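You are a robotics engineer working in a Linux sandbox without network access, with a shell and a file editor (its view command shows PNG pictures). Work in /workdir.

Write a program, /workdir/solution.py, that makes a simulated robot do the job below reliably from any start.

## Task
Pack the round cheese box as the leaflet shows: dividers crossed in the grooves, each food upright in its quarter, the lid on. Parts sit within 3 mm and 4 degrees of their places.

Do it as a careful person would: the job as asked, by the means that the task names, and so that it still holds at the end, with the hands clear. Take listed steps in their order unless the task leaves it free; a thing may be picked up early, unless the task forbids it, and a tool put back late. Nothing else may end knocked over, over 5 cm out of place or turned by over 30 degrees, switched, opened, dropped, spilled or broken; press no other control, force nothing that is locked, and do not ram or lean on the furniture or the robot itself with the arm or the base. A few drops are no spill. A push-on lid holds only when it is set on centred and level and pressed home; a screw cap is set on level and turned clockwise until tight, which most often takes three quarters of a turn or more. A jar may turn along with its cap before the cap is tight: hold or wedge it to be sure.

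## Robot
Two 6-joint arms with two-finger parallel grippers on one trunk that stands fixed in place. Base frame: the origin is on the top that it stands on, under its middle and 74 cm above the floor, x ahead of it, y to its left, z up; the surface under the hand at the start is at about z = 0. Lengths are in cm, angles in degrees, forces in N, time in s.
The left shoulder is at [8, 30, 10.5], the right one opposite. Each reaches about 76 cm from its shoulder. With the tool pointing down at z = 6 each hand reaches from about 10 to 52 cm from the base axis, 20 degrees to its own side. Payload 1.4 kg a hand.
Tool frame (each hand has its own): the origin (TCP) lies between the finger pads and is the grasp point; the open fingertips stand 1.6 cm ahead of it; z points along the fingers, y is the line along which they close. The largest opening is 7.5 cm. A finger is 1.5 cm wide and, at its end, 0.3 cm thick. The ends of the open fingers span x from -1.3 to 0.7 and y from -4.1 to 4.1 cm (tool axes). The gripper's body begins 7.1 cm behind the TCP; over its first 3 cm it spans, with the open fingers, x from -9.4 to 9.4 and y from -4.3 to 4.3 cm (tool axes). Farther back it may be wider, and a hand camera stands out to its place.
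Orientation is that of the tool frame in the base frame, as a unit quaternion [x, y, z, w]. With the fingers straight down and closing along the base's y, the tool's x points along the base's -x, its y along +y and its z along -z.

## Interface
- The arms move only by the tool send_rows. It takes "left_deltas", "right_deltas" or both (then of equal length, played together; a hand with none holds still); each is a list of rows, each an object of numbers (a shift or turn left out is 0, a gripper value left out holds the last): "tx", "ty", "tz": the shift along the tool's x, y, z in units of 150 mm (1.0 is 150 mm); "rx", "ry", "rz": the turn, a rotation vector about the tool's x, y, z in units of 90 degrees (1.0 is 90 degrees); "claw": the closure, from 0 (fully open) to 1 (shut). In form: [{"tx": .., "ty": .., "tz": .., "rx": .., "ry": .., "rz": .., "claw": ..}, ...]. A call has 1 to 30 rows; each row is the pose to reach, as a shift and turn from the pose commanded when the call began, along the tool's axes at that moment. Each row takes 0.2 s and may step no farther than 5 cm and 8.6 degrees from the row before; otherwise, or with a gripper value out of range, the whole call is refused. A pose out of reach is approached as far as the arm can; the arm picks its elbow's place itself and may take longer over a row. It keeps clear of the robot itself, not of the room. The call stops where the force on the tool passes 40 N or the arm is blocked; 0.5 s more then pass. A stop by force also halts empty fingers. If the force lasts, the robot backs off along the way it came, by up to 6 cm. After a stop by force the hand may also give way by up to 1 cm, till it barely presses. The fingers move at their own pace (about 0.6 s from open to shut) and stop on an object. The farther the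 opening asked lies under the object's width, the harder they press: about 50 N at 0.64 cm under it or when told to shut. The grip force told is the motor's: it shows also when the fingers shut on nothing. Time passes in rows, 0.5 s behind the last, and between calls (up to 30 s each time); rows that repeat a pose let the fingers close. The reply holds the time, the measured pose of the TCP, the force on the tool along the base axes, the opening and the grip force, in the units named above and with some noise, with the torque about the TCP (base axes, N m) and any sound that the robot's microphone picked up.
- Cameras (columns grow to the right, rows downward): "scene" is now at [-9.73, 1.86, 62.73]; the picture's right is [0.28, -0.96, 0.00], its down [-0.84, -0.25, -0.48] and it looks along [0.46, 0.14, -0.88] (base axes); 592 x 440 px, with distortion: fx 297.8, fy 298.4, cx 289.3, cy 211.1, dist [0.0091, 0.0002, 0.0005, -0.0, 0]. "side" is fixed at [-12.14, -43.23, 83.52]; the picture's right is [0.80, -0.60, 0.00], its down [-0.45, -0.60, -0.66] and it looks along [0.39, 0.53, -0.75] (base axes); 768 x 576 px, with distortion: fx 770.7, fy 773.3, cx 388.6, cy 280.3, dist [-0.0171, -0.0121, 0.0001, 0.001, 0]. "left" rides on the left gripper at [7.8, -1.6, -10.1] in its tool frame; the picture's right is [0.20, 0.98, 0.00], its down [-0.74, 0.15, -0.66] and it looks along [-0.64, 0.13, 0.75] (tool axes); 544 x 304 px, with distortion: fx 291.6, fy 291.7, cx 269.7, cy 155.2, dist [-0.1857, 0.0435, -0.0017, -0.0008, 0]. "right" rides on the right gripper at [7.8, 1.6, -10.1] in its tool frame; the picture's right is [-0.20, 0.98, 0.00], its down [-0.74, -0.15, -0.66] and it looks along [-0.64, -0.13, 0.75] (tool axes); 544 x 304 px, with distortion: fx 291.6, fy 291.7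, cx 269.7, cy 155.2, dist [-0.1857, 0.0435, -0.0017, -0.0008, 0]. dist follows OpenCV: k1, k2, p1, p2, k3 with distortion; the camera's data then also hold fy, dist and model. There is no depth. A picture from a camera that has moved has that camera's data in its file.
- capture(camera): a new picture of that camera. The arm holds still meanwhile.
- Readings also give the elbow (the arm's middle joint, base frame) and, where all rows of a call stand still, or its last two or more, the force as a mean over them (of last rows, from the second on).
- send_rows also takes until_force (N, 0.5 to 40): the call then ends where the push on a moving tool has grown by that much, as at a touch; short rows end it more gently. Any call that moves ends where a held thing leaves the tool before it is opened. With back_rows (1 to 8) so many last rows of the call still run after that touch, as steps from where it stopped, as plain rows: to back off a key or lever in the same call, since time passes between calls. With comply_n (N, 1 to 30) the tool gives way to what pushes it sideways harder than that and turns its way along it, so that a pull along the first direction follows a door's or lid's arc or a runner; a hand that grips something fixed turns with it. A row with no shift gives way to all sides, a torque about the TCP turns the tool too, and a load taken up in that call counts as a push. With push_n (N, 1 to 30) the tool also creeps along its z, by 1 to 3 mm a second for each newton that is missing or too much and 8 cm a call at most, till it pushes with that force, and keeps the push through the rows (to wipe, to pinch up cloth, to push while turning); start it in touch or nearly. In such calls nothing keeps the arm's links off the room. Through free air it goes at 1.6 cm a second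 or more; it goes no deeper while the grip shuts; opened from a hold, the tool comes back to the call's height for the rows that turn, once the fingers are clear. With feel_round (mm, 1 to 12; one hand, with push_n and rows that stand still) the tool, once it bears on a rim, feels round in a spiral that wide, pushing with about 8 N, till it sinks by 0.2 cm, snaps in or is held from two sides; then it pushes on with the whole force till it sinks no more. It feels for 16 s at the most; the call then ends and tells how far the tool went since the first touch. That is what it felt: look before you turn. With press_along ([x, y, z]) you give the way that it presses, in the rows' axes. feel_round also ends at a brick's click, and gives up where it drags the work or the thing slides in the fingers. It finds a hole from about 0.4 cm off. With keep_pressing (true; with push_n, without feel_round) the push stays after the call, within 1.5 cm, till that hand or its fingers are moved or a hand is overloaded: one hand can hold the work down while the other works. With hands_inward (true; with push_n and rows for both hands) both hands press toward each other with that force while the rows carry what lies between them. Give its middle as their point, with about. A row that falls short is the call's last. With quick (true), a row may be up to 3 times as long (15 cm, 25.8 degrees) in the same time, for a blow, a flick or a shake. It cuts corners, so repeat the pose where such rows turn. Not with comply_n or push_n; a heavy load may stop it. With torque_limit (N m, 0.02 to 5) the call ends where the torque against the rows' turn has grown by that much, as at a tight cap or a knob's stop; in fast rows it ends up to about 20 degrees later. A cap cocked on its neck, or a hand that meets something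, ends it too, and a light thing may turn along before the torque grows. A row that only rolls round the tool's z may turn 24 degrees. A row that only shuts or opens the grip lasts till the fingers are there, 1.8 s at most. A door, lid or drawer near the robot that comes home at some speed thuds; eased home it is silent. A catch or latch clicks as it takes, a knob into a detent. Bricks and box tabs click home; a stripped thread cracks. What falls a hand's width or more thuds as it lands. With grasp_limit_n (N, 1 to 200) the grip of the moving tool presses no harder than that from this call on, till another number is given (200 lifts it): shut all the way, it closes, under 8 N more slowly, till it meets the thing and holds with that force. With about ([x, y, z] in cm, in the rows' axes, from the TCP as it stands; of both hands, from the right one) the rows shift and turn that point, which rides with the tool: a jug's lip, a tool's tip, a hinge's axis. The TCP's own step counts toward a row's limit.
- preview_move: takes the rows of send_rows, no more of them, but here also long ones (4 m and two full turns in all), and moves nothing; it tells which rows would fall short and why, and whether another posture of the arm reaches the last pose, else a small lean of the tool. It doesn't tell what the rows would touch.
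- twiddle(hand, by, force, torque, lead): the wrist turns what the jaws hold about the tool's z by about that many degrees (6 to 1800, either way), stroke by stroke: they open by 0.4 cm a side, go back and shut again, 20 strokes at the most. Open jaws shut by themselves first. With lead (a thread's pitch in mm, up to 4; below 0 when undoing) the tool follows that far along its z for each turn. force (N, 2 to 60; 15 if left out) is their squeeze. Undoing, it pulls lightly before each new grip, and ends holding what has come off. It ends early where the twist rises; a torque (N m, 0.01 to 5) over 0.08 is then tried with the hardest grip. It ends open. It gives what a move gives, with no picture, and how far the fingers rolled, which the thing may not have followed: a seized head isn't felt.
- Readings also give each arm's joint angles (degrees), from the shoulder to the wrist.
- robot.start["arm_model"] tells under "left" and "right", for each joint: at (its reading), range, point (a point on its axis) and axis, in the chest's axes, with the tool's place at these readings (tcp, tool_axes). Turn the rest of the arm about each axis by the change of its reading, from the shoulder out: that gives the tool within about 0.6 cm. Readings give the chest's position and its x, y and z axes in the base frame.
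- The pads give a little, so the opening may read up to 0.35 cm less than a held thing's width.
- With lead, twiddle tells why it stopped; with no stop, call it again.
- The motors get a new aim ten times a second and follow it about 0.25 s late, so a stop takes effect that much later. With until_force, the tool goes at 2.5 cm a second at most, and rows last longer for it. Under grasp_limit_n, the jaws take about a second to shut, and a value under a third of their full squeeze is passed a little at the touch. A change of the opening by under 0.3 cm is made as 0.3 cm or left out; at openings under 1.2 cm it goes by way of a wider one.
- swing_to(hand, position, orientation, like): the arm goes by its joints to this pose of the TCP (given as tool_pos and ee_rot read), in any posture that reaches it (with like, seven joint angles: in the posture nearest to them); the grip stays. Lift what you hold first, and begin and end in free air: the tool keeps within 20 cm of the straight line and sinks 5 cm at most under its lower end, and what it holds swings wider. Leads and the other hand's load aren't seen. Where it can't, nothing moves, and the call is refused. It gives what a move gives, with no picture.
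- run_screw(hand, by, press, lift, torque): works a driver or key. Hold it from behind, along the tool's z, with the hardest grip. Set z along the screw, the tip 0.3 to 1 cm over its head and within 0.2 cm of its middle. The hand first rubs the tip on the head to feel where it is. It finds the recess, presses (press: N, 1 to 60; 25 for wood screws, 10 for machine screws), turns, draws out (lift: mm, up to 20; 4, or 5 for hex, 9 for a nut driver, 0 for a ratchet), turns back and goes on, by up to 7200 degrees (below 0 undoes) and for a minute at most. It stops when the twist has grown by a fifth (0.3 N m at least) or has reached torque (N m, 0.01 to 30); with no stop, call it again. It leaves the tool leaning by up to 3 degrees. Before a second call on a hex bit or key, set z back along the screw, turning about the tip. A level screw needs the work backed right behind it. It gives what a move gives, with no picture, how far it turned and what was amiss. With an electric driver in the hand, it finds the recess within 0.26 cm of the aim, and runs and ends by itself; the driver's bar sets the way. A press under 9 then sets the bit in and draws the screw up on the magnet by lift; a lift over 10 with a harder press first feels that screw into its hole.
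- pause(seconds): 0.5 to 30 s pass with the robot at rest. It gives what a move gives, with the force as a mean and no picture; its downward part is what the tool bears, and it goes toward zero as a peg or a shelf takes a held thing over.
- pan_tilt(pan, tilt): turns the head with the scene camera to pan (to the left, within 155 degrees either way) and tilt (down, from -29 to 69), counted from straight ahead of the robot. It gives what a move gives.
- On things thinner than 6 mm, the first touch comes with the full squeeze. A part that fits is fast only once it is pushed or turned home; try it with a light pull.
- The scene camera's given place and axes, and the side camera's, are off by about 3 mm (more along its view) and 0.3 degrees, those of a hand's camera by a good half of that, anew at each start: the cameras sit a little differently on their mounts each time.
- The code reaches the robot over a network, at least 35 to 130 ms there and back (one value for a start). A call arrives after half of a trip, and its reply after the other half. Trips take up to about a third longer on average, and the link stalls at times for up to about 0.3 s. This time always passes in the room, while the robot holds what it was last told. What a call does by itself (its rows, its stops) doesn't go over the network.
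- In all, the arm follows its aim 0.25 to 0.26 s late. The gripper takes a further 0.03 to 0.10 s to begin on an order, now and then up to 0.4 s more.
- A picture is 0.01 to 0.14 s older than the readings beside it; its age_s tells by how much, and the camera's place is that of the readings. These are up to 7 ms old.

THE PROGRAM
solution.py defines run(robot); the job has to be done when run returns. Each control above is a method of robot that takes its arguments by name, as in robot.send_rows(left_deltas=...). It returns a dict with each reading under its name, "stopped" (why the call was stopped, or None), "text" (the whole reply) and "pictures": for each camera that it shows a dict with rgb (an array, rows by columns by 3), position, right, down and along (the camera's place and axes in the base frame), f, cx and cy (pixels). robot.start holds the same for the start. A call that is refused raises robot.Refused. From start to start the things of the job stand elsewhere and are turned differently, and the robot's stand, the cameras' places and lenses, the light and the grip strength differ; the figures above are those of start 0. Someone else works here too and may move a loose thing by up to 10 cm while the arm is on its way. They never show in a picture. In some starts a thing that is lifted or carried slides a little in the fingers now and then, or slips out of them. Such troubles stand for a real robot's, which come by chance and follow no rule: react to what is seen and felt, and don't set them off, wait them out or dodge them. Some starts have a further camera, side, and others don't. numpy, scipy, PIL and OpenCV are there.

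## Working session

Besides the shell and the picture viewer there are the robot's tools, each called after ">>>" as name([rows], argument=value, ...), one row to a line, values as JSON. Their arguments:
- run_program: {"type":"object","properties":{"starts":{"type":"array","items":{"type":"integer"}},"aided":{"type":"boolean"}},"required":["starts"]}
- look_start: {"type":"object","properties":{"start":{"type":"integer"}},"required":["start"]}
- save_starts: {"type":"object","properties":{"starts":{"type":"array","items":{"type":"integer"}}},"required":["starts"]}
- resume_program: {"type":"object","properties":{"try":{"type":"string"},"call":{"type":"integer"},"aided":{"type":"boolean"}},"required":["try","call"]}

Start 0 reads:
time: 0.0
left_tool_pos: [39.46, 29.67, 11.76]
left_ee_rot: [0.0, 1.0, -0.002, -0.011]
left_wrist_force: [-1.0, 0.6, 0.1]
left_wrist_torque: [0.0, -0.02, 0.01]
left_grip_width: 7.51
left_finger_force: 0.0
left_joint angles: [0.4, 25.1, 0.0, 75.7, 80.5, 89.7, 0.4]
left_elbow: [19.21, 29.9, 34.4]
right_tool_pos: [39.63, -29.68, 12.21]
right_ee_rot: [0.0, 1.0, 0.002, -0.013]
right_wrist_force: [0.5, 0.0, 0.4]
right_wrist_torque: [0.01, -0.04, -0.04]
right_grip_width: 7.51
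right_finger_force: 0.0
right_joint angles: [0.4, 25.9, 0.0, 73.7, 81.9, 89.8, 0.4]
right_elbow: [19.5, -29.9, 34.3]
chest position: [0.02, 0.02, 10.5]
chest axes: [[1.0, 0.0, 0.0], [0.0, 1.0, 0.0], [0.0, 0.0, 1.0]]
head pan, tilt: [16.5, 61.1]
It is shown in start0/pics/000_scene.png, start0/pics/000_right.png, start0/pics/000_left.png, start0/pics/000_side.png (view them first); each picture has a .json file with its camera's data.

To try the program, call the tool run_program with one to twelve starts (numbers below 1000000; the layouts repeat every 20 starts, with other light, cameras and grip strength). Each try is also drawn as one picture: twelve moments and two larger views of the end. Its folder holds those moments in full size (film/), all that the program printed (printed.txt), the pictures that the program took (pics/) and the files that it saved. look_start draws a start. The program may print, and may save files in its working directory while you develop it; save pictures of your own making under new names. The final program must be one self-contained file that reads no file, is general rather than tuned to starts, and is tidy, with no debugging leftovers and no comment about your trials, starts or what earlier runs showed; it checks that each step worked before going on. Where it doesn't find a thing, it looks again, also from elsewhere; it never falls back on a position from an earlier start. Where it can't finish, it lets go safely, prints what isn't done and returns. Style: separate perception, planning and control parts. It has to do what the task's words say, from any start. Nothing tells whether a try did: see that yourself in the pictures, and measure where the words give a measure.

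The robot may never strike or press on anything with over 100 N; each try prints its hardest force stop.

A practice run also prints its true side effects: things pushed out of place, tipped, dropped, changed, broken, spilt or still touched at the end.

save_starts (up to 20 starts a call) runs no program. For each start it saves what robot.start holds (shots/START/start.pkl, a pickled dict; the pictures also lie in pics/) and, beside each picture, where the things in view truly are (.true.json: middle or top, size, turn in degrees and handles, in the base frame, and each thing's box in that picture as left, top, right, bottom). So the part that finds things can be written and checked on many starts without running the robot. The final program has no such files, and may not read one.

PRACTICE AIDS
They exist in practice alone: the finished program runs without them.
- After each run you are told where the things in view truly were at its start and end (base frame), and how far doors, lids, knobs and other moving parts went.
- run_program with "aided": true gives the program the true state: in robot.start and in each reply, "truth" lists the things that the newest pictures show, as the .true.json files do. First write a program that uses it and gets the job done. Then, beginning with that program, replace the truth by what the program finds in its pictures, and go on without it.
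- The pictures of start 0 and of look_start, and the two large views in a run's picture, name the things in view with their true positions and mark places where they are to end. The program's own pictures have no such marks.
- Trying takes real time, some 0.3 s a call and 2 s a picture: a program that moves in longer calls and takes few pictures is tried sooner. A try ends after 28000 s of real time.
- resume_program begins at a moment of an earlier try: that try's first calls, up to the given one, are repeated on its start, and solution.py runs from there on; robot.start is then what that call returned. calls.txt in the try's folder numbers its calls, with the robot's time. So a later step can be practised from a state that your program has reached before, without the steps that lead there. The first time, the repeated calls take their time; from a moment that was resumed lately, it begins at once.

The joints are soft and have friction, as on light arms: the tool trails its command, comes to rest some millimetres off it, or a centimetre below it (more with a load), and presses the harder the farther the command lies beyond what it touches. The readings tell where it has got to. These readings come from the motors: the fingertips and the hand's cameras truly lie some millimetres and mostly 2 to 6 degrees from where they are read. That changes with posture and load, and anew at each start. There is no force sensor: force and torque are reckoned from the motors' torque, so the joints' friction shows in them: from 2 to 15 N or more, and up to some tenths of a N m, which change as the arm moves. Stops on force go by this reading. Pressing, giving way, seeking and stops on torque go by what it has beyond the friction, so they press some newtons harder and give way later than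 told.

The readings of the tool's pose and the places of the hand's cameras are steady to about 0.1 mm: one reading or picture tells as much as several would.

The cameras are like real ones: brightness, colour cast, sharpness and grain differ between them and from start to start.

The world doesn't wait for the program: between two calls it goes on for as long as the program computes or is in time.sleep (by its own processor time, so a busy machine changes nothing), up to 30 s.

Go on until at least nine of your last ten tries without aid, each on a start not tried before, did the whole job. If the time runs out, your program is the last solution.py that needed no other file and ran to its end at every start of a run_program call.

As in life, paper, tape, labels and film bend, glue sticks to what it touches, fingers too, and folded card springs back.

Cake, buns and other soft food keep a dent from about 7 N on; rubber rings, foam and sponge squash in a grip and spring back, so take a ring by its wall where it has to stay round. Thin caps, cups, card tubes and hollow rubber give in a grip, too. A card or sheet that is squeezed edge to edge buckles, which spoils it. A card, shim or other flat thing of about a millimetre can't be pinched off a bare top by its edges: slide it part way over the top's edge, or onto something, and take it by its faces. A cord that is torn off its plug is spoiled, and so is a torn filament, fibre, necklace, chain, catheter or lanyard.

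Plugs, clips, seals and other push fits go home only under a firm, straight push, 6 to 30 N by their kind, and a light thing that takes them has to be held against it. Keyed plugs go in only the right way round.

```bash
cd /workdir; ls -laR . | head -50; nproc; python3 -c "import numpy, scipy, cv2, PIL, sys; print(sys.version, numpy.__version__, scipy.__version__, cv2.__version__)"; for f in start0/pics/*.json; do echo $f; cat $f; echo; done
```

```text
.:
total 16
drwxr-xr-x  4 agent agent 4096 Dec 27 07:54 .
drwxr-xr-x 22 root  root  4096 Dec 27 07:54 ..
drwxr-xr-x  2 agent agent 4096 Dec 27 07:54 pics
drwxr-xr-x  3 agent agent 4096 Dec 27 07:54 start0

./pics:
total 8
drwxr-xr-x 2 agent agent 4096 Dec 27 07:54 .
drwxr-xr-x 4 agent agent 4096 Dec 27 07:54 ..

./start0:
total 12
drwxr-xr-x 3 agent agent 4096 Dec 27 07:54 .
drwxr-xr-x 4 agent agent 4096 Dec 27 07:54 ..
drwxr-xr-x 2 agent agent 4096 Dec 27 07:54 pics

./start0/pics:
total 1404
drwxr-xr-x 2 agent agent   4096 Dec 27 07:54 .
drwxr-xr-x 3 agent agent   4096 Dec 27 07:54 ..
-rw-r--r-- 1 agent agent    272 Jan  1  1970 000_left.json
-rw-r--r-- 1 agent agent 237188 Jan  1  1970 000_left.png
-rw-r--r-- 1 agent agent    275 Jan  1  1970 000_right.json
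-rw-r--r-- 1 agent agent 176925 Jan  1  1970 000_right.png
-rw-r--r-- 1 agent agent    269 Jan  1  1970 000_scene.json
-rw-r--r-- 1 agent agent 395169 Jan  1  1970 000_scene.png
-rw-r--r-- 1 agent agent    275 Jan  1  1970 000_side.json
-rw-r--r-- 1 agent agent 597304 Jan  1  1970 000_side.png
2
3.13.15 (main, Aug  5 2026, 12:25:43) [GCC 15.3.0] 2.3.5 1.16.1 4.12.0
start0/pics/000_left.json
{"position": [31.93, 28.1, 21.98], "right": [-0.2043, 0.9789, 0.0004], "down": [0.753, 0.1569, 0.639], "along": [0.6255, 0.1309, -0.7692], "f": 291.6, "cx": 269.7, "cy": 155.2, "fy": 291.7, "dist": [-0.1857, 0.0435, -0.0017, -0.0008, 0], "model": "radial", "age_s": 0.118}
start0/pics/000_right.json
{"position": [32.1, -28.1, 22.54], "right": [0.2017, 0.9795, -0.0012], "down": [0.755, -0.1546, 0.6372], "along": [0.6239, -0.1294, -0.7707], "f": 291.6, "cx": 269.7, "cy": 155.2, "fy": 291.7, "dist": [-0.1857, 0.0435, -0.0017, -0.0008, 0], "model": "radial", "age_s": 0.105}
start0/pics/000_scene.json
{"position": [-9.73, 1.86, 62.73], "right": [0.2844, -0.9587, 0.0], "down": [-0.8392, -0.2489, -0.4835], "along": [0.4636, 0.1375, -0.8753], "f": 297.8, "cx": 289.3, "cy": 211.1, "fy": 298.4, "dist": [0.0091, 0.0002, 0.0005, -0.0, 0], "model": "radial", "age_s": 0.122}
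start0/pics/000_side.json
{"position": [-12.14, -43.23, 83.52], "right": [0.8027, -0.5964, 0.0], "down": [-0.4485, -0.6037, -0.6591], "along": [0.3931, 0.5291, -0.7521], "f": 770.7, "cx": 388.6, "cy": 280.3, "fy": 773.3, "dist": [-0.0171, -0.0121, 0.0001, 0.001, 0], "model": "radial", "age_s": 0.116}
```

View /workdir/start0/pics/000_scene.png

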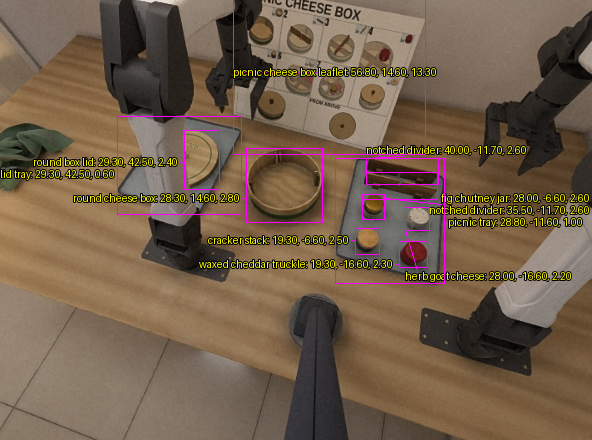

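View /workdir/start0/pics/000_side.png

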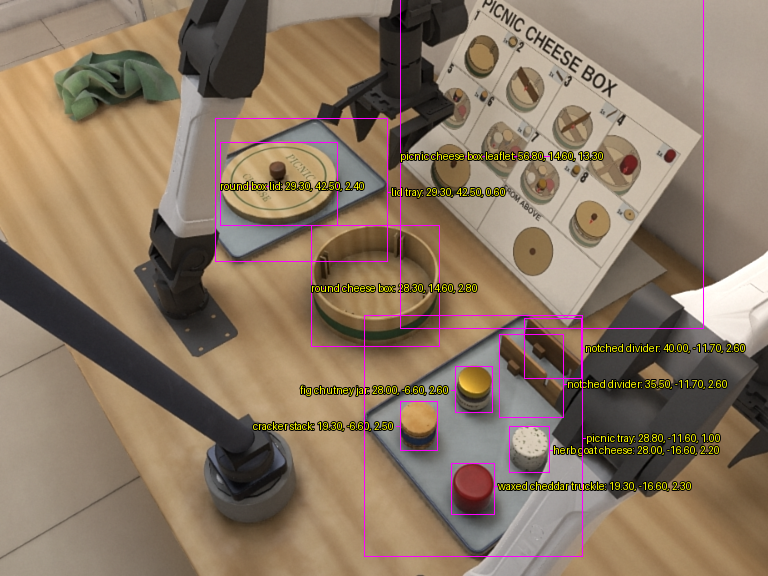

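View /workdir/start0/pics/000_left.png

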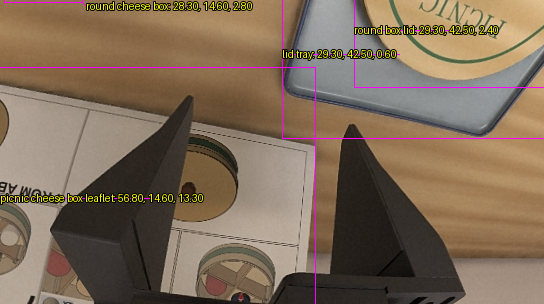

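View /workdir/start0/pics/000_right.png

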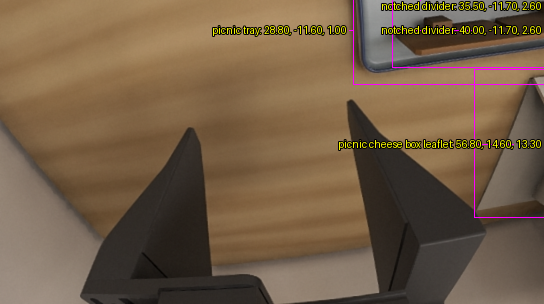

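>>> save_starts(starts=[0,1,2,3,4,5,6,7,8,9,10,11,12,13,14,15,16,17,18,19])

```text
shots/0: start.pkl, pics/000_scene.true.json, pics/000_right.true.json, pics/000_left.true.json, pics/000_side.true.json
shots/1: start.pkl, pics/000_scene.true.json, pics/000_right.true.json, pics/000_left.true.json, pics/000_side.true.json
shots/2: start.pkl, pics/000_scene.true.json, pics/000_right.true.json, pics/000_left.true.json, pics/000_side.true.json
shots/3: start.pkl, pics/000_scene.true.json, pics/000_right.true.json, pics/000_left.true.json, pics/000_side.true.json
shots/4: start.pkl, pics/000_scene.true.json, pics/000_right.true.json, pics/000_left.true.json, pics/000_side.true.json
shots/5: start.pkl, pics/000_scene.true.json, pics/000_right.true.json, pics/000_left.true.json, pics/000_side.true.json
shots/6: start.pkl, pics/000_scene.true.json, pics/000_right.true.json, pics/000_left.true.json, pics/000_side.true.json
shots/7: start.pkl, pics/000_scene.true.json, pics/000_right.true.json, pics/000_left.true.json, pics/000_side.true.json
shots/8: start.pkl, pics/000_scene.true.json, pics/000_right.true.json, pics/000_left.true.json, pics/000_side.true.json
shots/9: start.pkl, pics/000_scene.true.json, pics/000_right.true.json, pics/000_left.true.json, pics/000_side.true.json
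shots/10: start.pkl, pics/000_scene.true.json, pics/000_right.true.json, pics/000_left.true.json, pics/000_side.true.json
shots/11: start.pkl, pics/000_scene.true.json, pics/000_right.true.json, pics/000_left.true.json, pics/000_side.true.json
shots/12: start.pkl, pics/000_scene.true.json, pics/000_right.true.json, pics/000_left.true.json, pics/000_side.true.json
shots/13: start.pkl, pics/000_scene.true.json, pics/000_right.true.json, pics/000_left.true.json, pics/000_side.true.json
shots/14: start.pkl, pics/000_scene.true.json, pics/000_right.true.json, pics/000_left.true.json, pics/000_side.true.json
shots/15: start.pkl, pics/000_scene.true.json, pics/000_right.true.json, pics/000_left.true.json, pics/000_side.true.json
shots/16: start.pkl, pics/000_scene.true.json, pics/000_right.true.json, pics/000_left.true.json, pics/000_side.true.json
shots/17: start.pkl, pics/000_scene.true.json, pics/000_right.true.json, pics/000_left.true.json, pics/000_side.true.json
shots/18: start.pkl, pics/000_scene.true.json, pics/000_right.true.json, pics/000_left.true.json, pics/000_side.true.json
shots/19: start.pkl, pics/000_scene.true.json, pics/000_right.true.json, pics/000_left.true.json, pics/000_side.true.json
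```

```bash
cd /workdir; ls shots/0 shots/0/pics; cat shots/0/pics/000_scene.true.json; echo; cat shots/0/pics/000_side.true.json; python3 -c "
import pickle
d=pickle.load(open('shots/0/start.pkl','rb'))
for k,v in d.items():
    if k=='pictures':
        for c,p in v.items(): print(c,{a:(b if a!='rgb' else b.shape) for a,b in p.items()})
    else: print(k,repr(v))
"
```

```text
shots/0:
pics
start.pkl

shots/0/pics:
000_left.json
000_left.png
000_left.true.json
000_right.json
000_right.png
000_right.true.json
000_scene.json
000_scene.png
000_scene.true.json
000_side.json
000_side.png
000_side.true.json
{"time_s": 0.0, "things": [{"name": "round cheese box", "centre": [28.3, 14.6, 2.8], "size": [17.4, 17.4, 5.6], "yaw": -62.0, "tilt": 0, "foot_top_z": [0.0, 5.6], "box": [246, 148, 322, 222]}, {"name": "notched divider", "centre": [35.5, -11.7, 2.6], "size": [16.4, 0.4, 4.4], "yaw": -90.0, "tilt": 0, "foot_top_z": [0.4, 4.8], "box": [363, 172, 437, 199]}, {"name": "notched divider", "centre": [40.0, -11.7, 2.6], "size": [16.4, 0.4, 4.4], "yaw": -90.0, "tilt": 180, "foot_top_z": [0.4, 4.8], "box": [366, 158, 438, 184]}, {"name": "waxed cheddar truckle", "centre": [19.3, -16.6, 2.3], "size": [4.6, 4.6, 3.8], "yaw": -90.0, "tilt": 0, "foot_top_z": [0.4, 4.2], "box": [399, 241, 427, 267]}, {"name": "cracker stack", "centre": [19.3, -6.6, 2.5], "size": [4.3, 4.3, 4.1], "yaw": -90.0, "tilt": 0, "foot_top_z": [0.4, 4.5], "box": [355, 228, 379, 254]}, {"name": "herb goat cheese", "centre": [28.0, -16.6, 2.2], "size": [4.2, 4.2, 3.6], "yaw": -90.0, "tilt": 0, "foot_top_z": [0.4, 4.0], "box": [405, 207, 429, 230]}, {"name": "fig chutney jar", "centre": [28.0, -6.6, 2.6], "size": [4.2, 4.2, 4.3], "yaw": -90.0, "tilt": 0, "foot_top_z": [0.4, 4.7], "box": [362, 194, 384, 219]}, {"name":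 "round box lid", "centre": [29.3, 42.5, 2.4], "size": [18.4, 18.4, 4.0], "yaw": -91.0, "tilt": 0, "foot_top_z": [0.4, 4.4], "box": [184, 130, 219, 189]}, {"name": "lid tray", "centre": [29.3, 42.5, 0.6], "size": [22.0, 28.0, 1.1], "yaw": -91.0, "tilt": 0, "foot_top_z": [0.0, 1.1], "box": [117, 116, 241, 214]}, {"name": "picnic cheese box leaflet", "centre": [56.8, 14.6, 13.3], "size": [42.0, 19.3, 26.5], "yaw": -93.0, "tilt": 0, "foot_top_z": [0.0, 26.5], "box": [233, -13, 425, 154]}, {"name": "picnic tray", "centre": [28.8, -11.6, 1.0], "size": [22.0, 28.0, 2.0], "yaw": -90.0, "tilt": 0, "foot_top_z": [0.0, 2.0], "box": [335, 158, 444, 283]}]}
{"time_s": 0.0, "things": [{"name": "round cheese box", "centre": [28.3, 14.6, 2.8], "size": [17.4, 17.4, 5.6], "yaw": -62.0, "tilt": 0, "foot_top_z": [0.0, 5.6], "box": [311, 225, 439, 346]}, {"name": "notched divider", "centre": [35.5, -11.7, 2.6], "size": [16.4, 0.4, 4.4], "yaw": -90.0, "tilt": 0, "foot_top_z": [0.4, 4.8], "box": [499, 334, 563, 417]}, {"name": "notched divider", "centre": [40.0, -11.7, 2.6], "size": [16.4, 0.4, 4.4], "yaw": -90.0, "tilt": 180, "foot_top_z": [0.4, 4.8], "box": [524, 318, 581, 378]}, {"name": "waxed cheddar truckle", "centre": [19.3, -16.6, 2.3], "size": [4.6, 4.6, 3.8], "yaw": -90.0, "tilt": 0, "foot_top_z": [0.4, 4.2], "box": [451, 463, 494, 514]}, {"name": "cracker stack", "centre": [19.3, -6.6, 2.5], "size": [4.3, 4.3, 4.1], "yaw": -90.0, "tilt": 0, "foot_top_z": [0.4, 4.5], "box": [400, 401, 437, 450]}, {"name": "herb goat cheese", "centre": [28.0, -16.6, 2.2], "size": [4.2, 4.2, 3.6], "yaw": -90.0, "tilt": 0, "foot_top_z": [0.4, 4.0], "box": [509, 426, 549, 472]}, {"name": "fig chutney jar", "centre": [28.0, -6.6, 2.6], "size": [4.2, 4.2, 4.3], "yaw": -90.0, "tilt": 0, "foot_top_z": [0.4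, 4.7], "box": [455, 366, 492, 412]}, {"name": "round box lid", "centre": [29.3, 42.5, 2.4], "size": [18.4, 18.4, 4.0], "yaw": -91.0, "tilt": 0, "foot_top_z": [0.4, 4.4], "box": [220, 142, 337, 225]}, {"name": "lid tray", "centre": [29.3, 42.5, 0.6], "size": [22.0, 28.0, 1.1], "yaw": -91.0, "tilt": 0, "foot_top_z": [0.0, 1.1], "box": [215, 118, 387, 261]}, {"name": "picnic cheese box leaflet", "centre": [56.8, 14.6, 13.3], "size": [42.0, 19.3, 26.5], "yaw": -93.0, "tilt": 0, "foot_top_z": [0.0, 26.5], "box": [400, -13, 703, 328]}, {"name": "picnic tray", "centre": [28.8, -11.6, 1.0], "size": [22.0, 28.0, 2.0], "yaw": -90.0, "tilt": 0, "foot_top_z": [0.0, 2.0], "box": [364, 315, 582, 556]}]}stopped None
text 'time: 0.0\nleft_tool_pos: [39.46, 29.67, 11.76]\nleft_ee_rot: [0.0, 1.0, -0.002, -0.011]\nleft_wrist_force: [-1.0, 0.6, 0.1]\nleft_wrist_torque: [0.0, -0.02, 0.01]\nleft_grip_width: 7.51\nleft_finger_force: 0.0\nleft_joint angles: [0.4, 25.1, 0.0, 75.7, 80.5, 89.7, 0.4]\nleft_elbow: [19.21, 29.9, 34.4]\nright_tool_pos: [39.63, -29.68, 12.21]\nright_ee_rot: [0.0, 1.0, 0.002, -0.013]\nright_wrist_force: [0.5, 0.0, 0.4]\nright_wrist_torque: [0.01, -0.04, -0.04]\nright_grip_width: 7.51\nright_finger_force: 0.0\nright_joint angles: [0.4, 25.9, 0.0, 73.7, 81.9, 89.8, 0.4]\nright_elbow: [19.5, -29.9, 34.3]\nchest position: [0.02, 0.02, 10.5]\nchest axes: [[1.0, 0.0, 0.0], [0.0, 1.0, 0.0], [0.0, 0.0, 1.0]]\nhead pan, tilt: [16.5, 61.1]'
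time 0.0
left_tool_pos [39.46, 29.67, 11.76]
left_ee_rot [0.0, 1.0, -0.002, -0.011]
left_wrist_force [-1.0, 0.6, 0.1]
left_wrist_torque [0.0, -0.02, 0.01]
left_grip_width 7.51
left_finger_force 0.0
left_joint angles [0.4, 25.1, 0.0, 75.7, 80.5, 89.7, 0.4]
left_elbow [19.21, 29.9, 34.4]
right_tool_pos [39.63, -29.68, 12.21]
right_ee_rot [0.0, 1.0, 0.002, -0.013]
right_wrist_force [0.5, 0.0, 0.4]
right_wrist_torque [0.01, -0.04, -0.04]
right_grip_width 7.51
right_finger_force 0.0
right_joint angles [0.4, 25.9, 0.0, 73.7, 81.9, 89.8, 0.4]
right_elbow [19.5, -29.9, 34.3]
chest position [0.02, 0.02, 10.5]
chest axes [[1.0, 0.0, 0.0], [0.0, 1.0, 0.0], [0.0, 0.0, 1.0]]
head pan, tilt [16.5, 61.1]
scene {'position': array([-9.73,  1.86, 62.73]), 'right': array([ 0.2844, -0.9587,  0.    ]), 'down': array([-0.8392, -0.2489, -0.4835]), 'along': array([ 0.4636,  0.1375, -0.8753]), 'f': 297.8, 'cx': 289.3, 'cy': 211.1, 'fy': 298.4, 'dist': array([ 0.0091,  0.0002,  0.0005, -0.    ,  0.    ]), 'model': 'radial', 'age_s': 0.122, 'rgb': (440, 592, 3)}
right {'position': array([ 32.1 , -28.1 ,  22.54]), 'right': array([ 0.2017,  0.9795, -0.0012]), 'down': array([ 0.755 , -0.1546,  0.6372]), 'along': array([ 0.6239, -0.1294, -0.7707]), 'f': 291.6, 'cx': 269.7, 'cy': 155.2, 'fy': 291.7, 'dist': array([-0.1857,  0.0435, -0.0017, -0.0008,  0.    ]), 'model': 'radial', 'age_s': 0.105, 'rgb': (304, 544, 3)}
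left {'position': array([31.93, 28.1 , 21.98]), 'right': array([-2.043e-01,  9.789e-01,  4.000e-04]), 'down': array([0.753 , 0.1569, 0.639 ]), 'along': array([ 0.6255,  0.1309, -0.7692]), 'f': 291.6, 'cx': 269.7, 'cy': 155.2, 'fy': 291.7, 'dist': array([-0.1857,  0.0435, -0.0017, -0.0008,  0.    ]), 'model': 'radial', 'age_s': 0.118, 'rgb': (304, 544, 3)}
side {'position': array([-12.14, -43.23,  83.52]), 'right': array([ 0.8027, -0.5964,  0.    ]), 'down': array([-0.4485, -0.6037, -0.6591]), 'along': array([ 0.3931,  0.5291, -0.7521]), 'f': 770.7, 'cx': 388.6, 'cy': 280.3, 'fy': 773.3, 'dist': array([-0.0171, -0.0121,  0.0001,  0.001 ,  0.    ]), 'model': 'radial', 'age_s': 0.116, 'rgb': (576, 768, 3)}
arm_model {'left': {'at': [0.38, 25.14, 0.0, 75.73, 80.47, 89.75, 0.39], 'range': [[-148.0, 173.0], [-88.0, 118.0], [0.0, 0.0], [2.0, 175.0], [-88.0, 88.0], [2.0, 178.0], [-118.0, 118.0]], 'point': [[6.0, 30.0, -4.09], [8.0, 29.98, 0.0], [8.0, 29.98, 0.0], [19.21, 29.91, 23.9], [44.41, 29.74, 25.17], [48.18, 29.72, 17.68], [44.15, 29.73, 14.25]], 'axis': [[0.0, 0.0, -1.0], [0.0066, 1.0, 0.0], [0.0, 0.0, 0.0], [0.0066, 1.0, 0.0], [0.0066, 1.0, 0.0], [0.9997, -0.0066, -0.0235], [0.0235, 0.0043, 0.9997]], 'slides': [False, False, False, False, False, False, False], 'tcp': [39.44, 29.68, 1.25], 'tool_axes': [[-0.9997, -0.0002, 0.0235], [-0.0003, 1.0, -0.0043], [-0.0235, -0.0043, -0.9997]]}, 'right': {'at': [0.39, 25.86, 0.0, 73.72, 81.94, 89.75, 0.4], 'range': [[-148.0, 173.0], [-88.0, 118.0], [0.0, 0.0], [2.0, 175.0], [-88.0, 88.0], [2.0, 178.0], [-118.0, 118.0]], 'point': [[6.0, -30.0, -4.09], [8.0, -29.98, 0.0], [8.0, -29.98, 0.0], [19.51, -29.9, 23.76], [44.67, -29.73, 25.6], [48.42, -29.71, 18.1], [44.38, -29.72, 14.68]], 'axis': [[0.0, 0.0, 1.0], [-0.0069, 1.0, 0.0], [0.0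, 0.0, 0.0], [-0.0069, 1.0, 0.0], [-0.0069, 1.0, 0.0], [-0.9996, -0.0069, 0.0264], [-0.0265, 0.0041, -0.9996]], 'slides': [False, False, False, False, False, False, False], 'tcp': [39.64, -29.67, 1.7], 'tool_axes': [[-0.9997, 0.0, 0.0265], [0.0001, 1.0, 0.0041], [-0.0265, 0.0041, -0.9996]]}}
```

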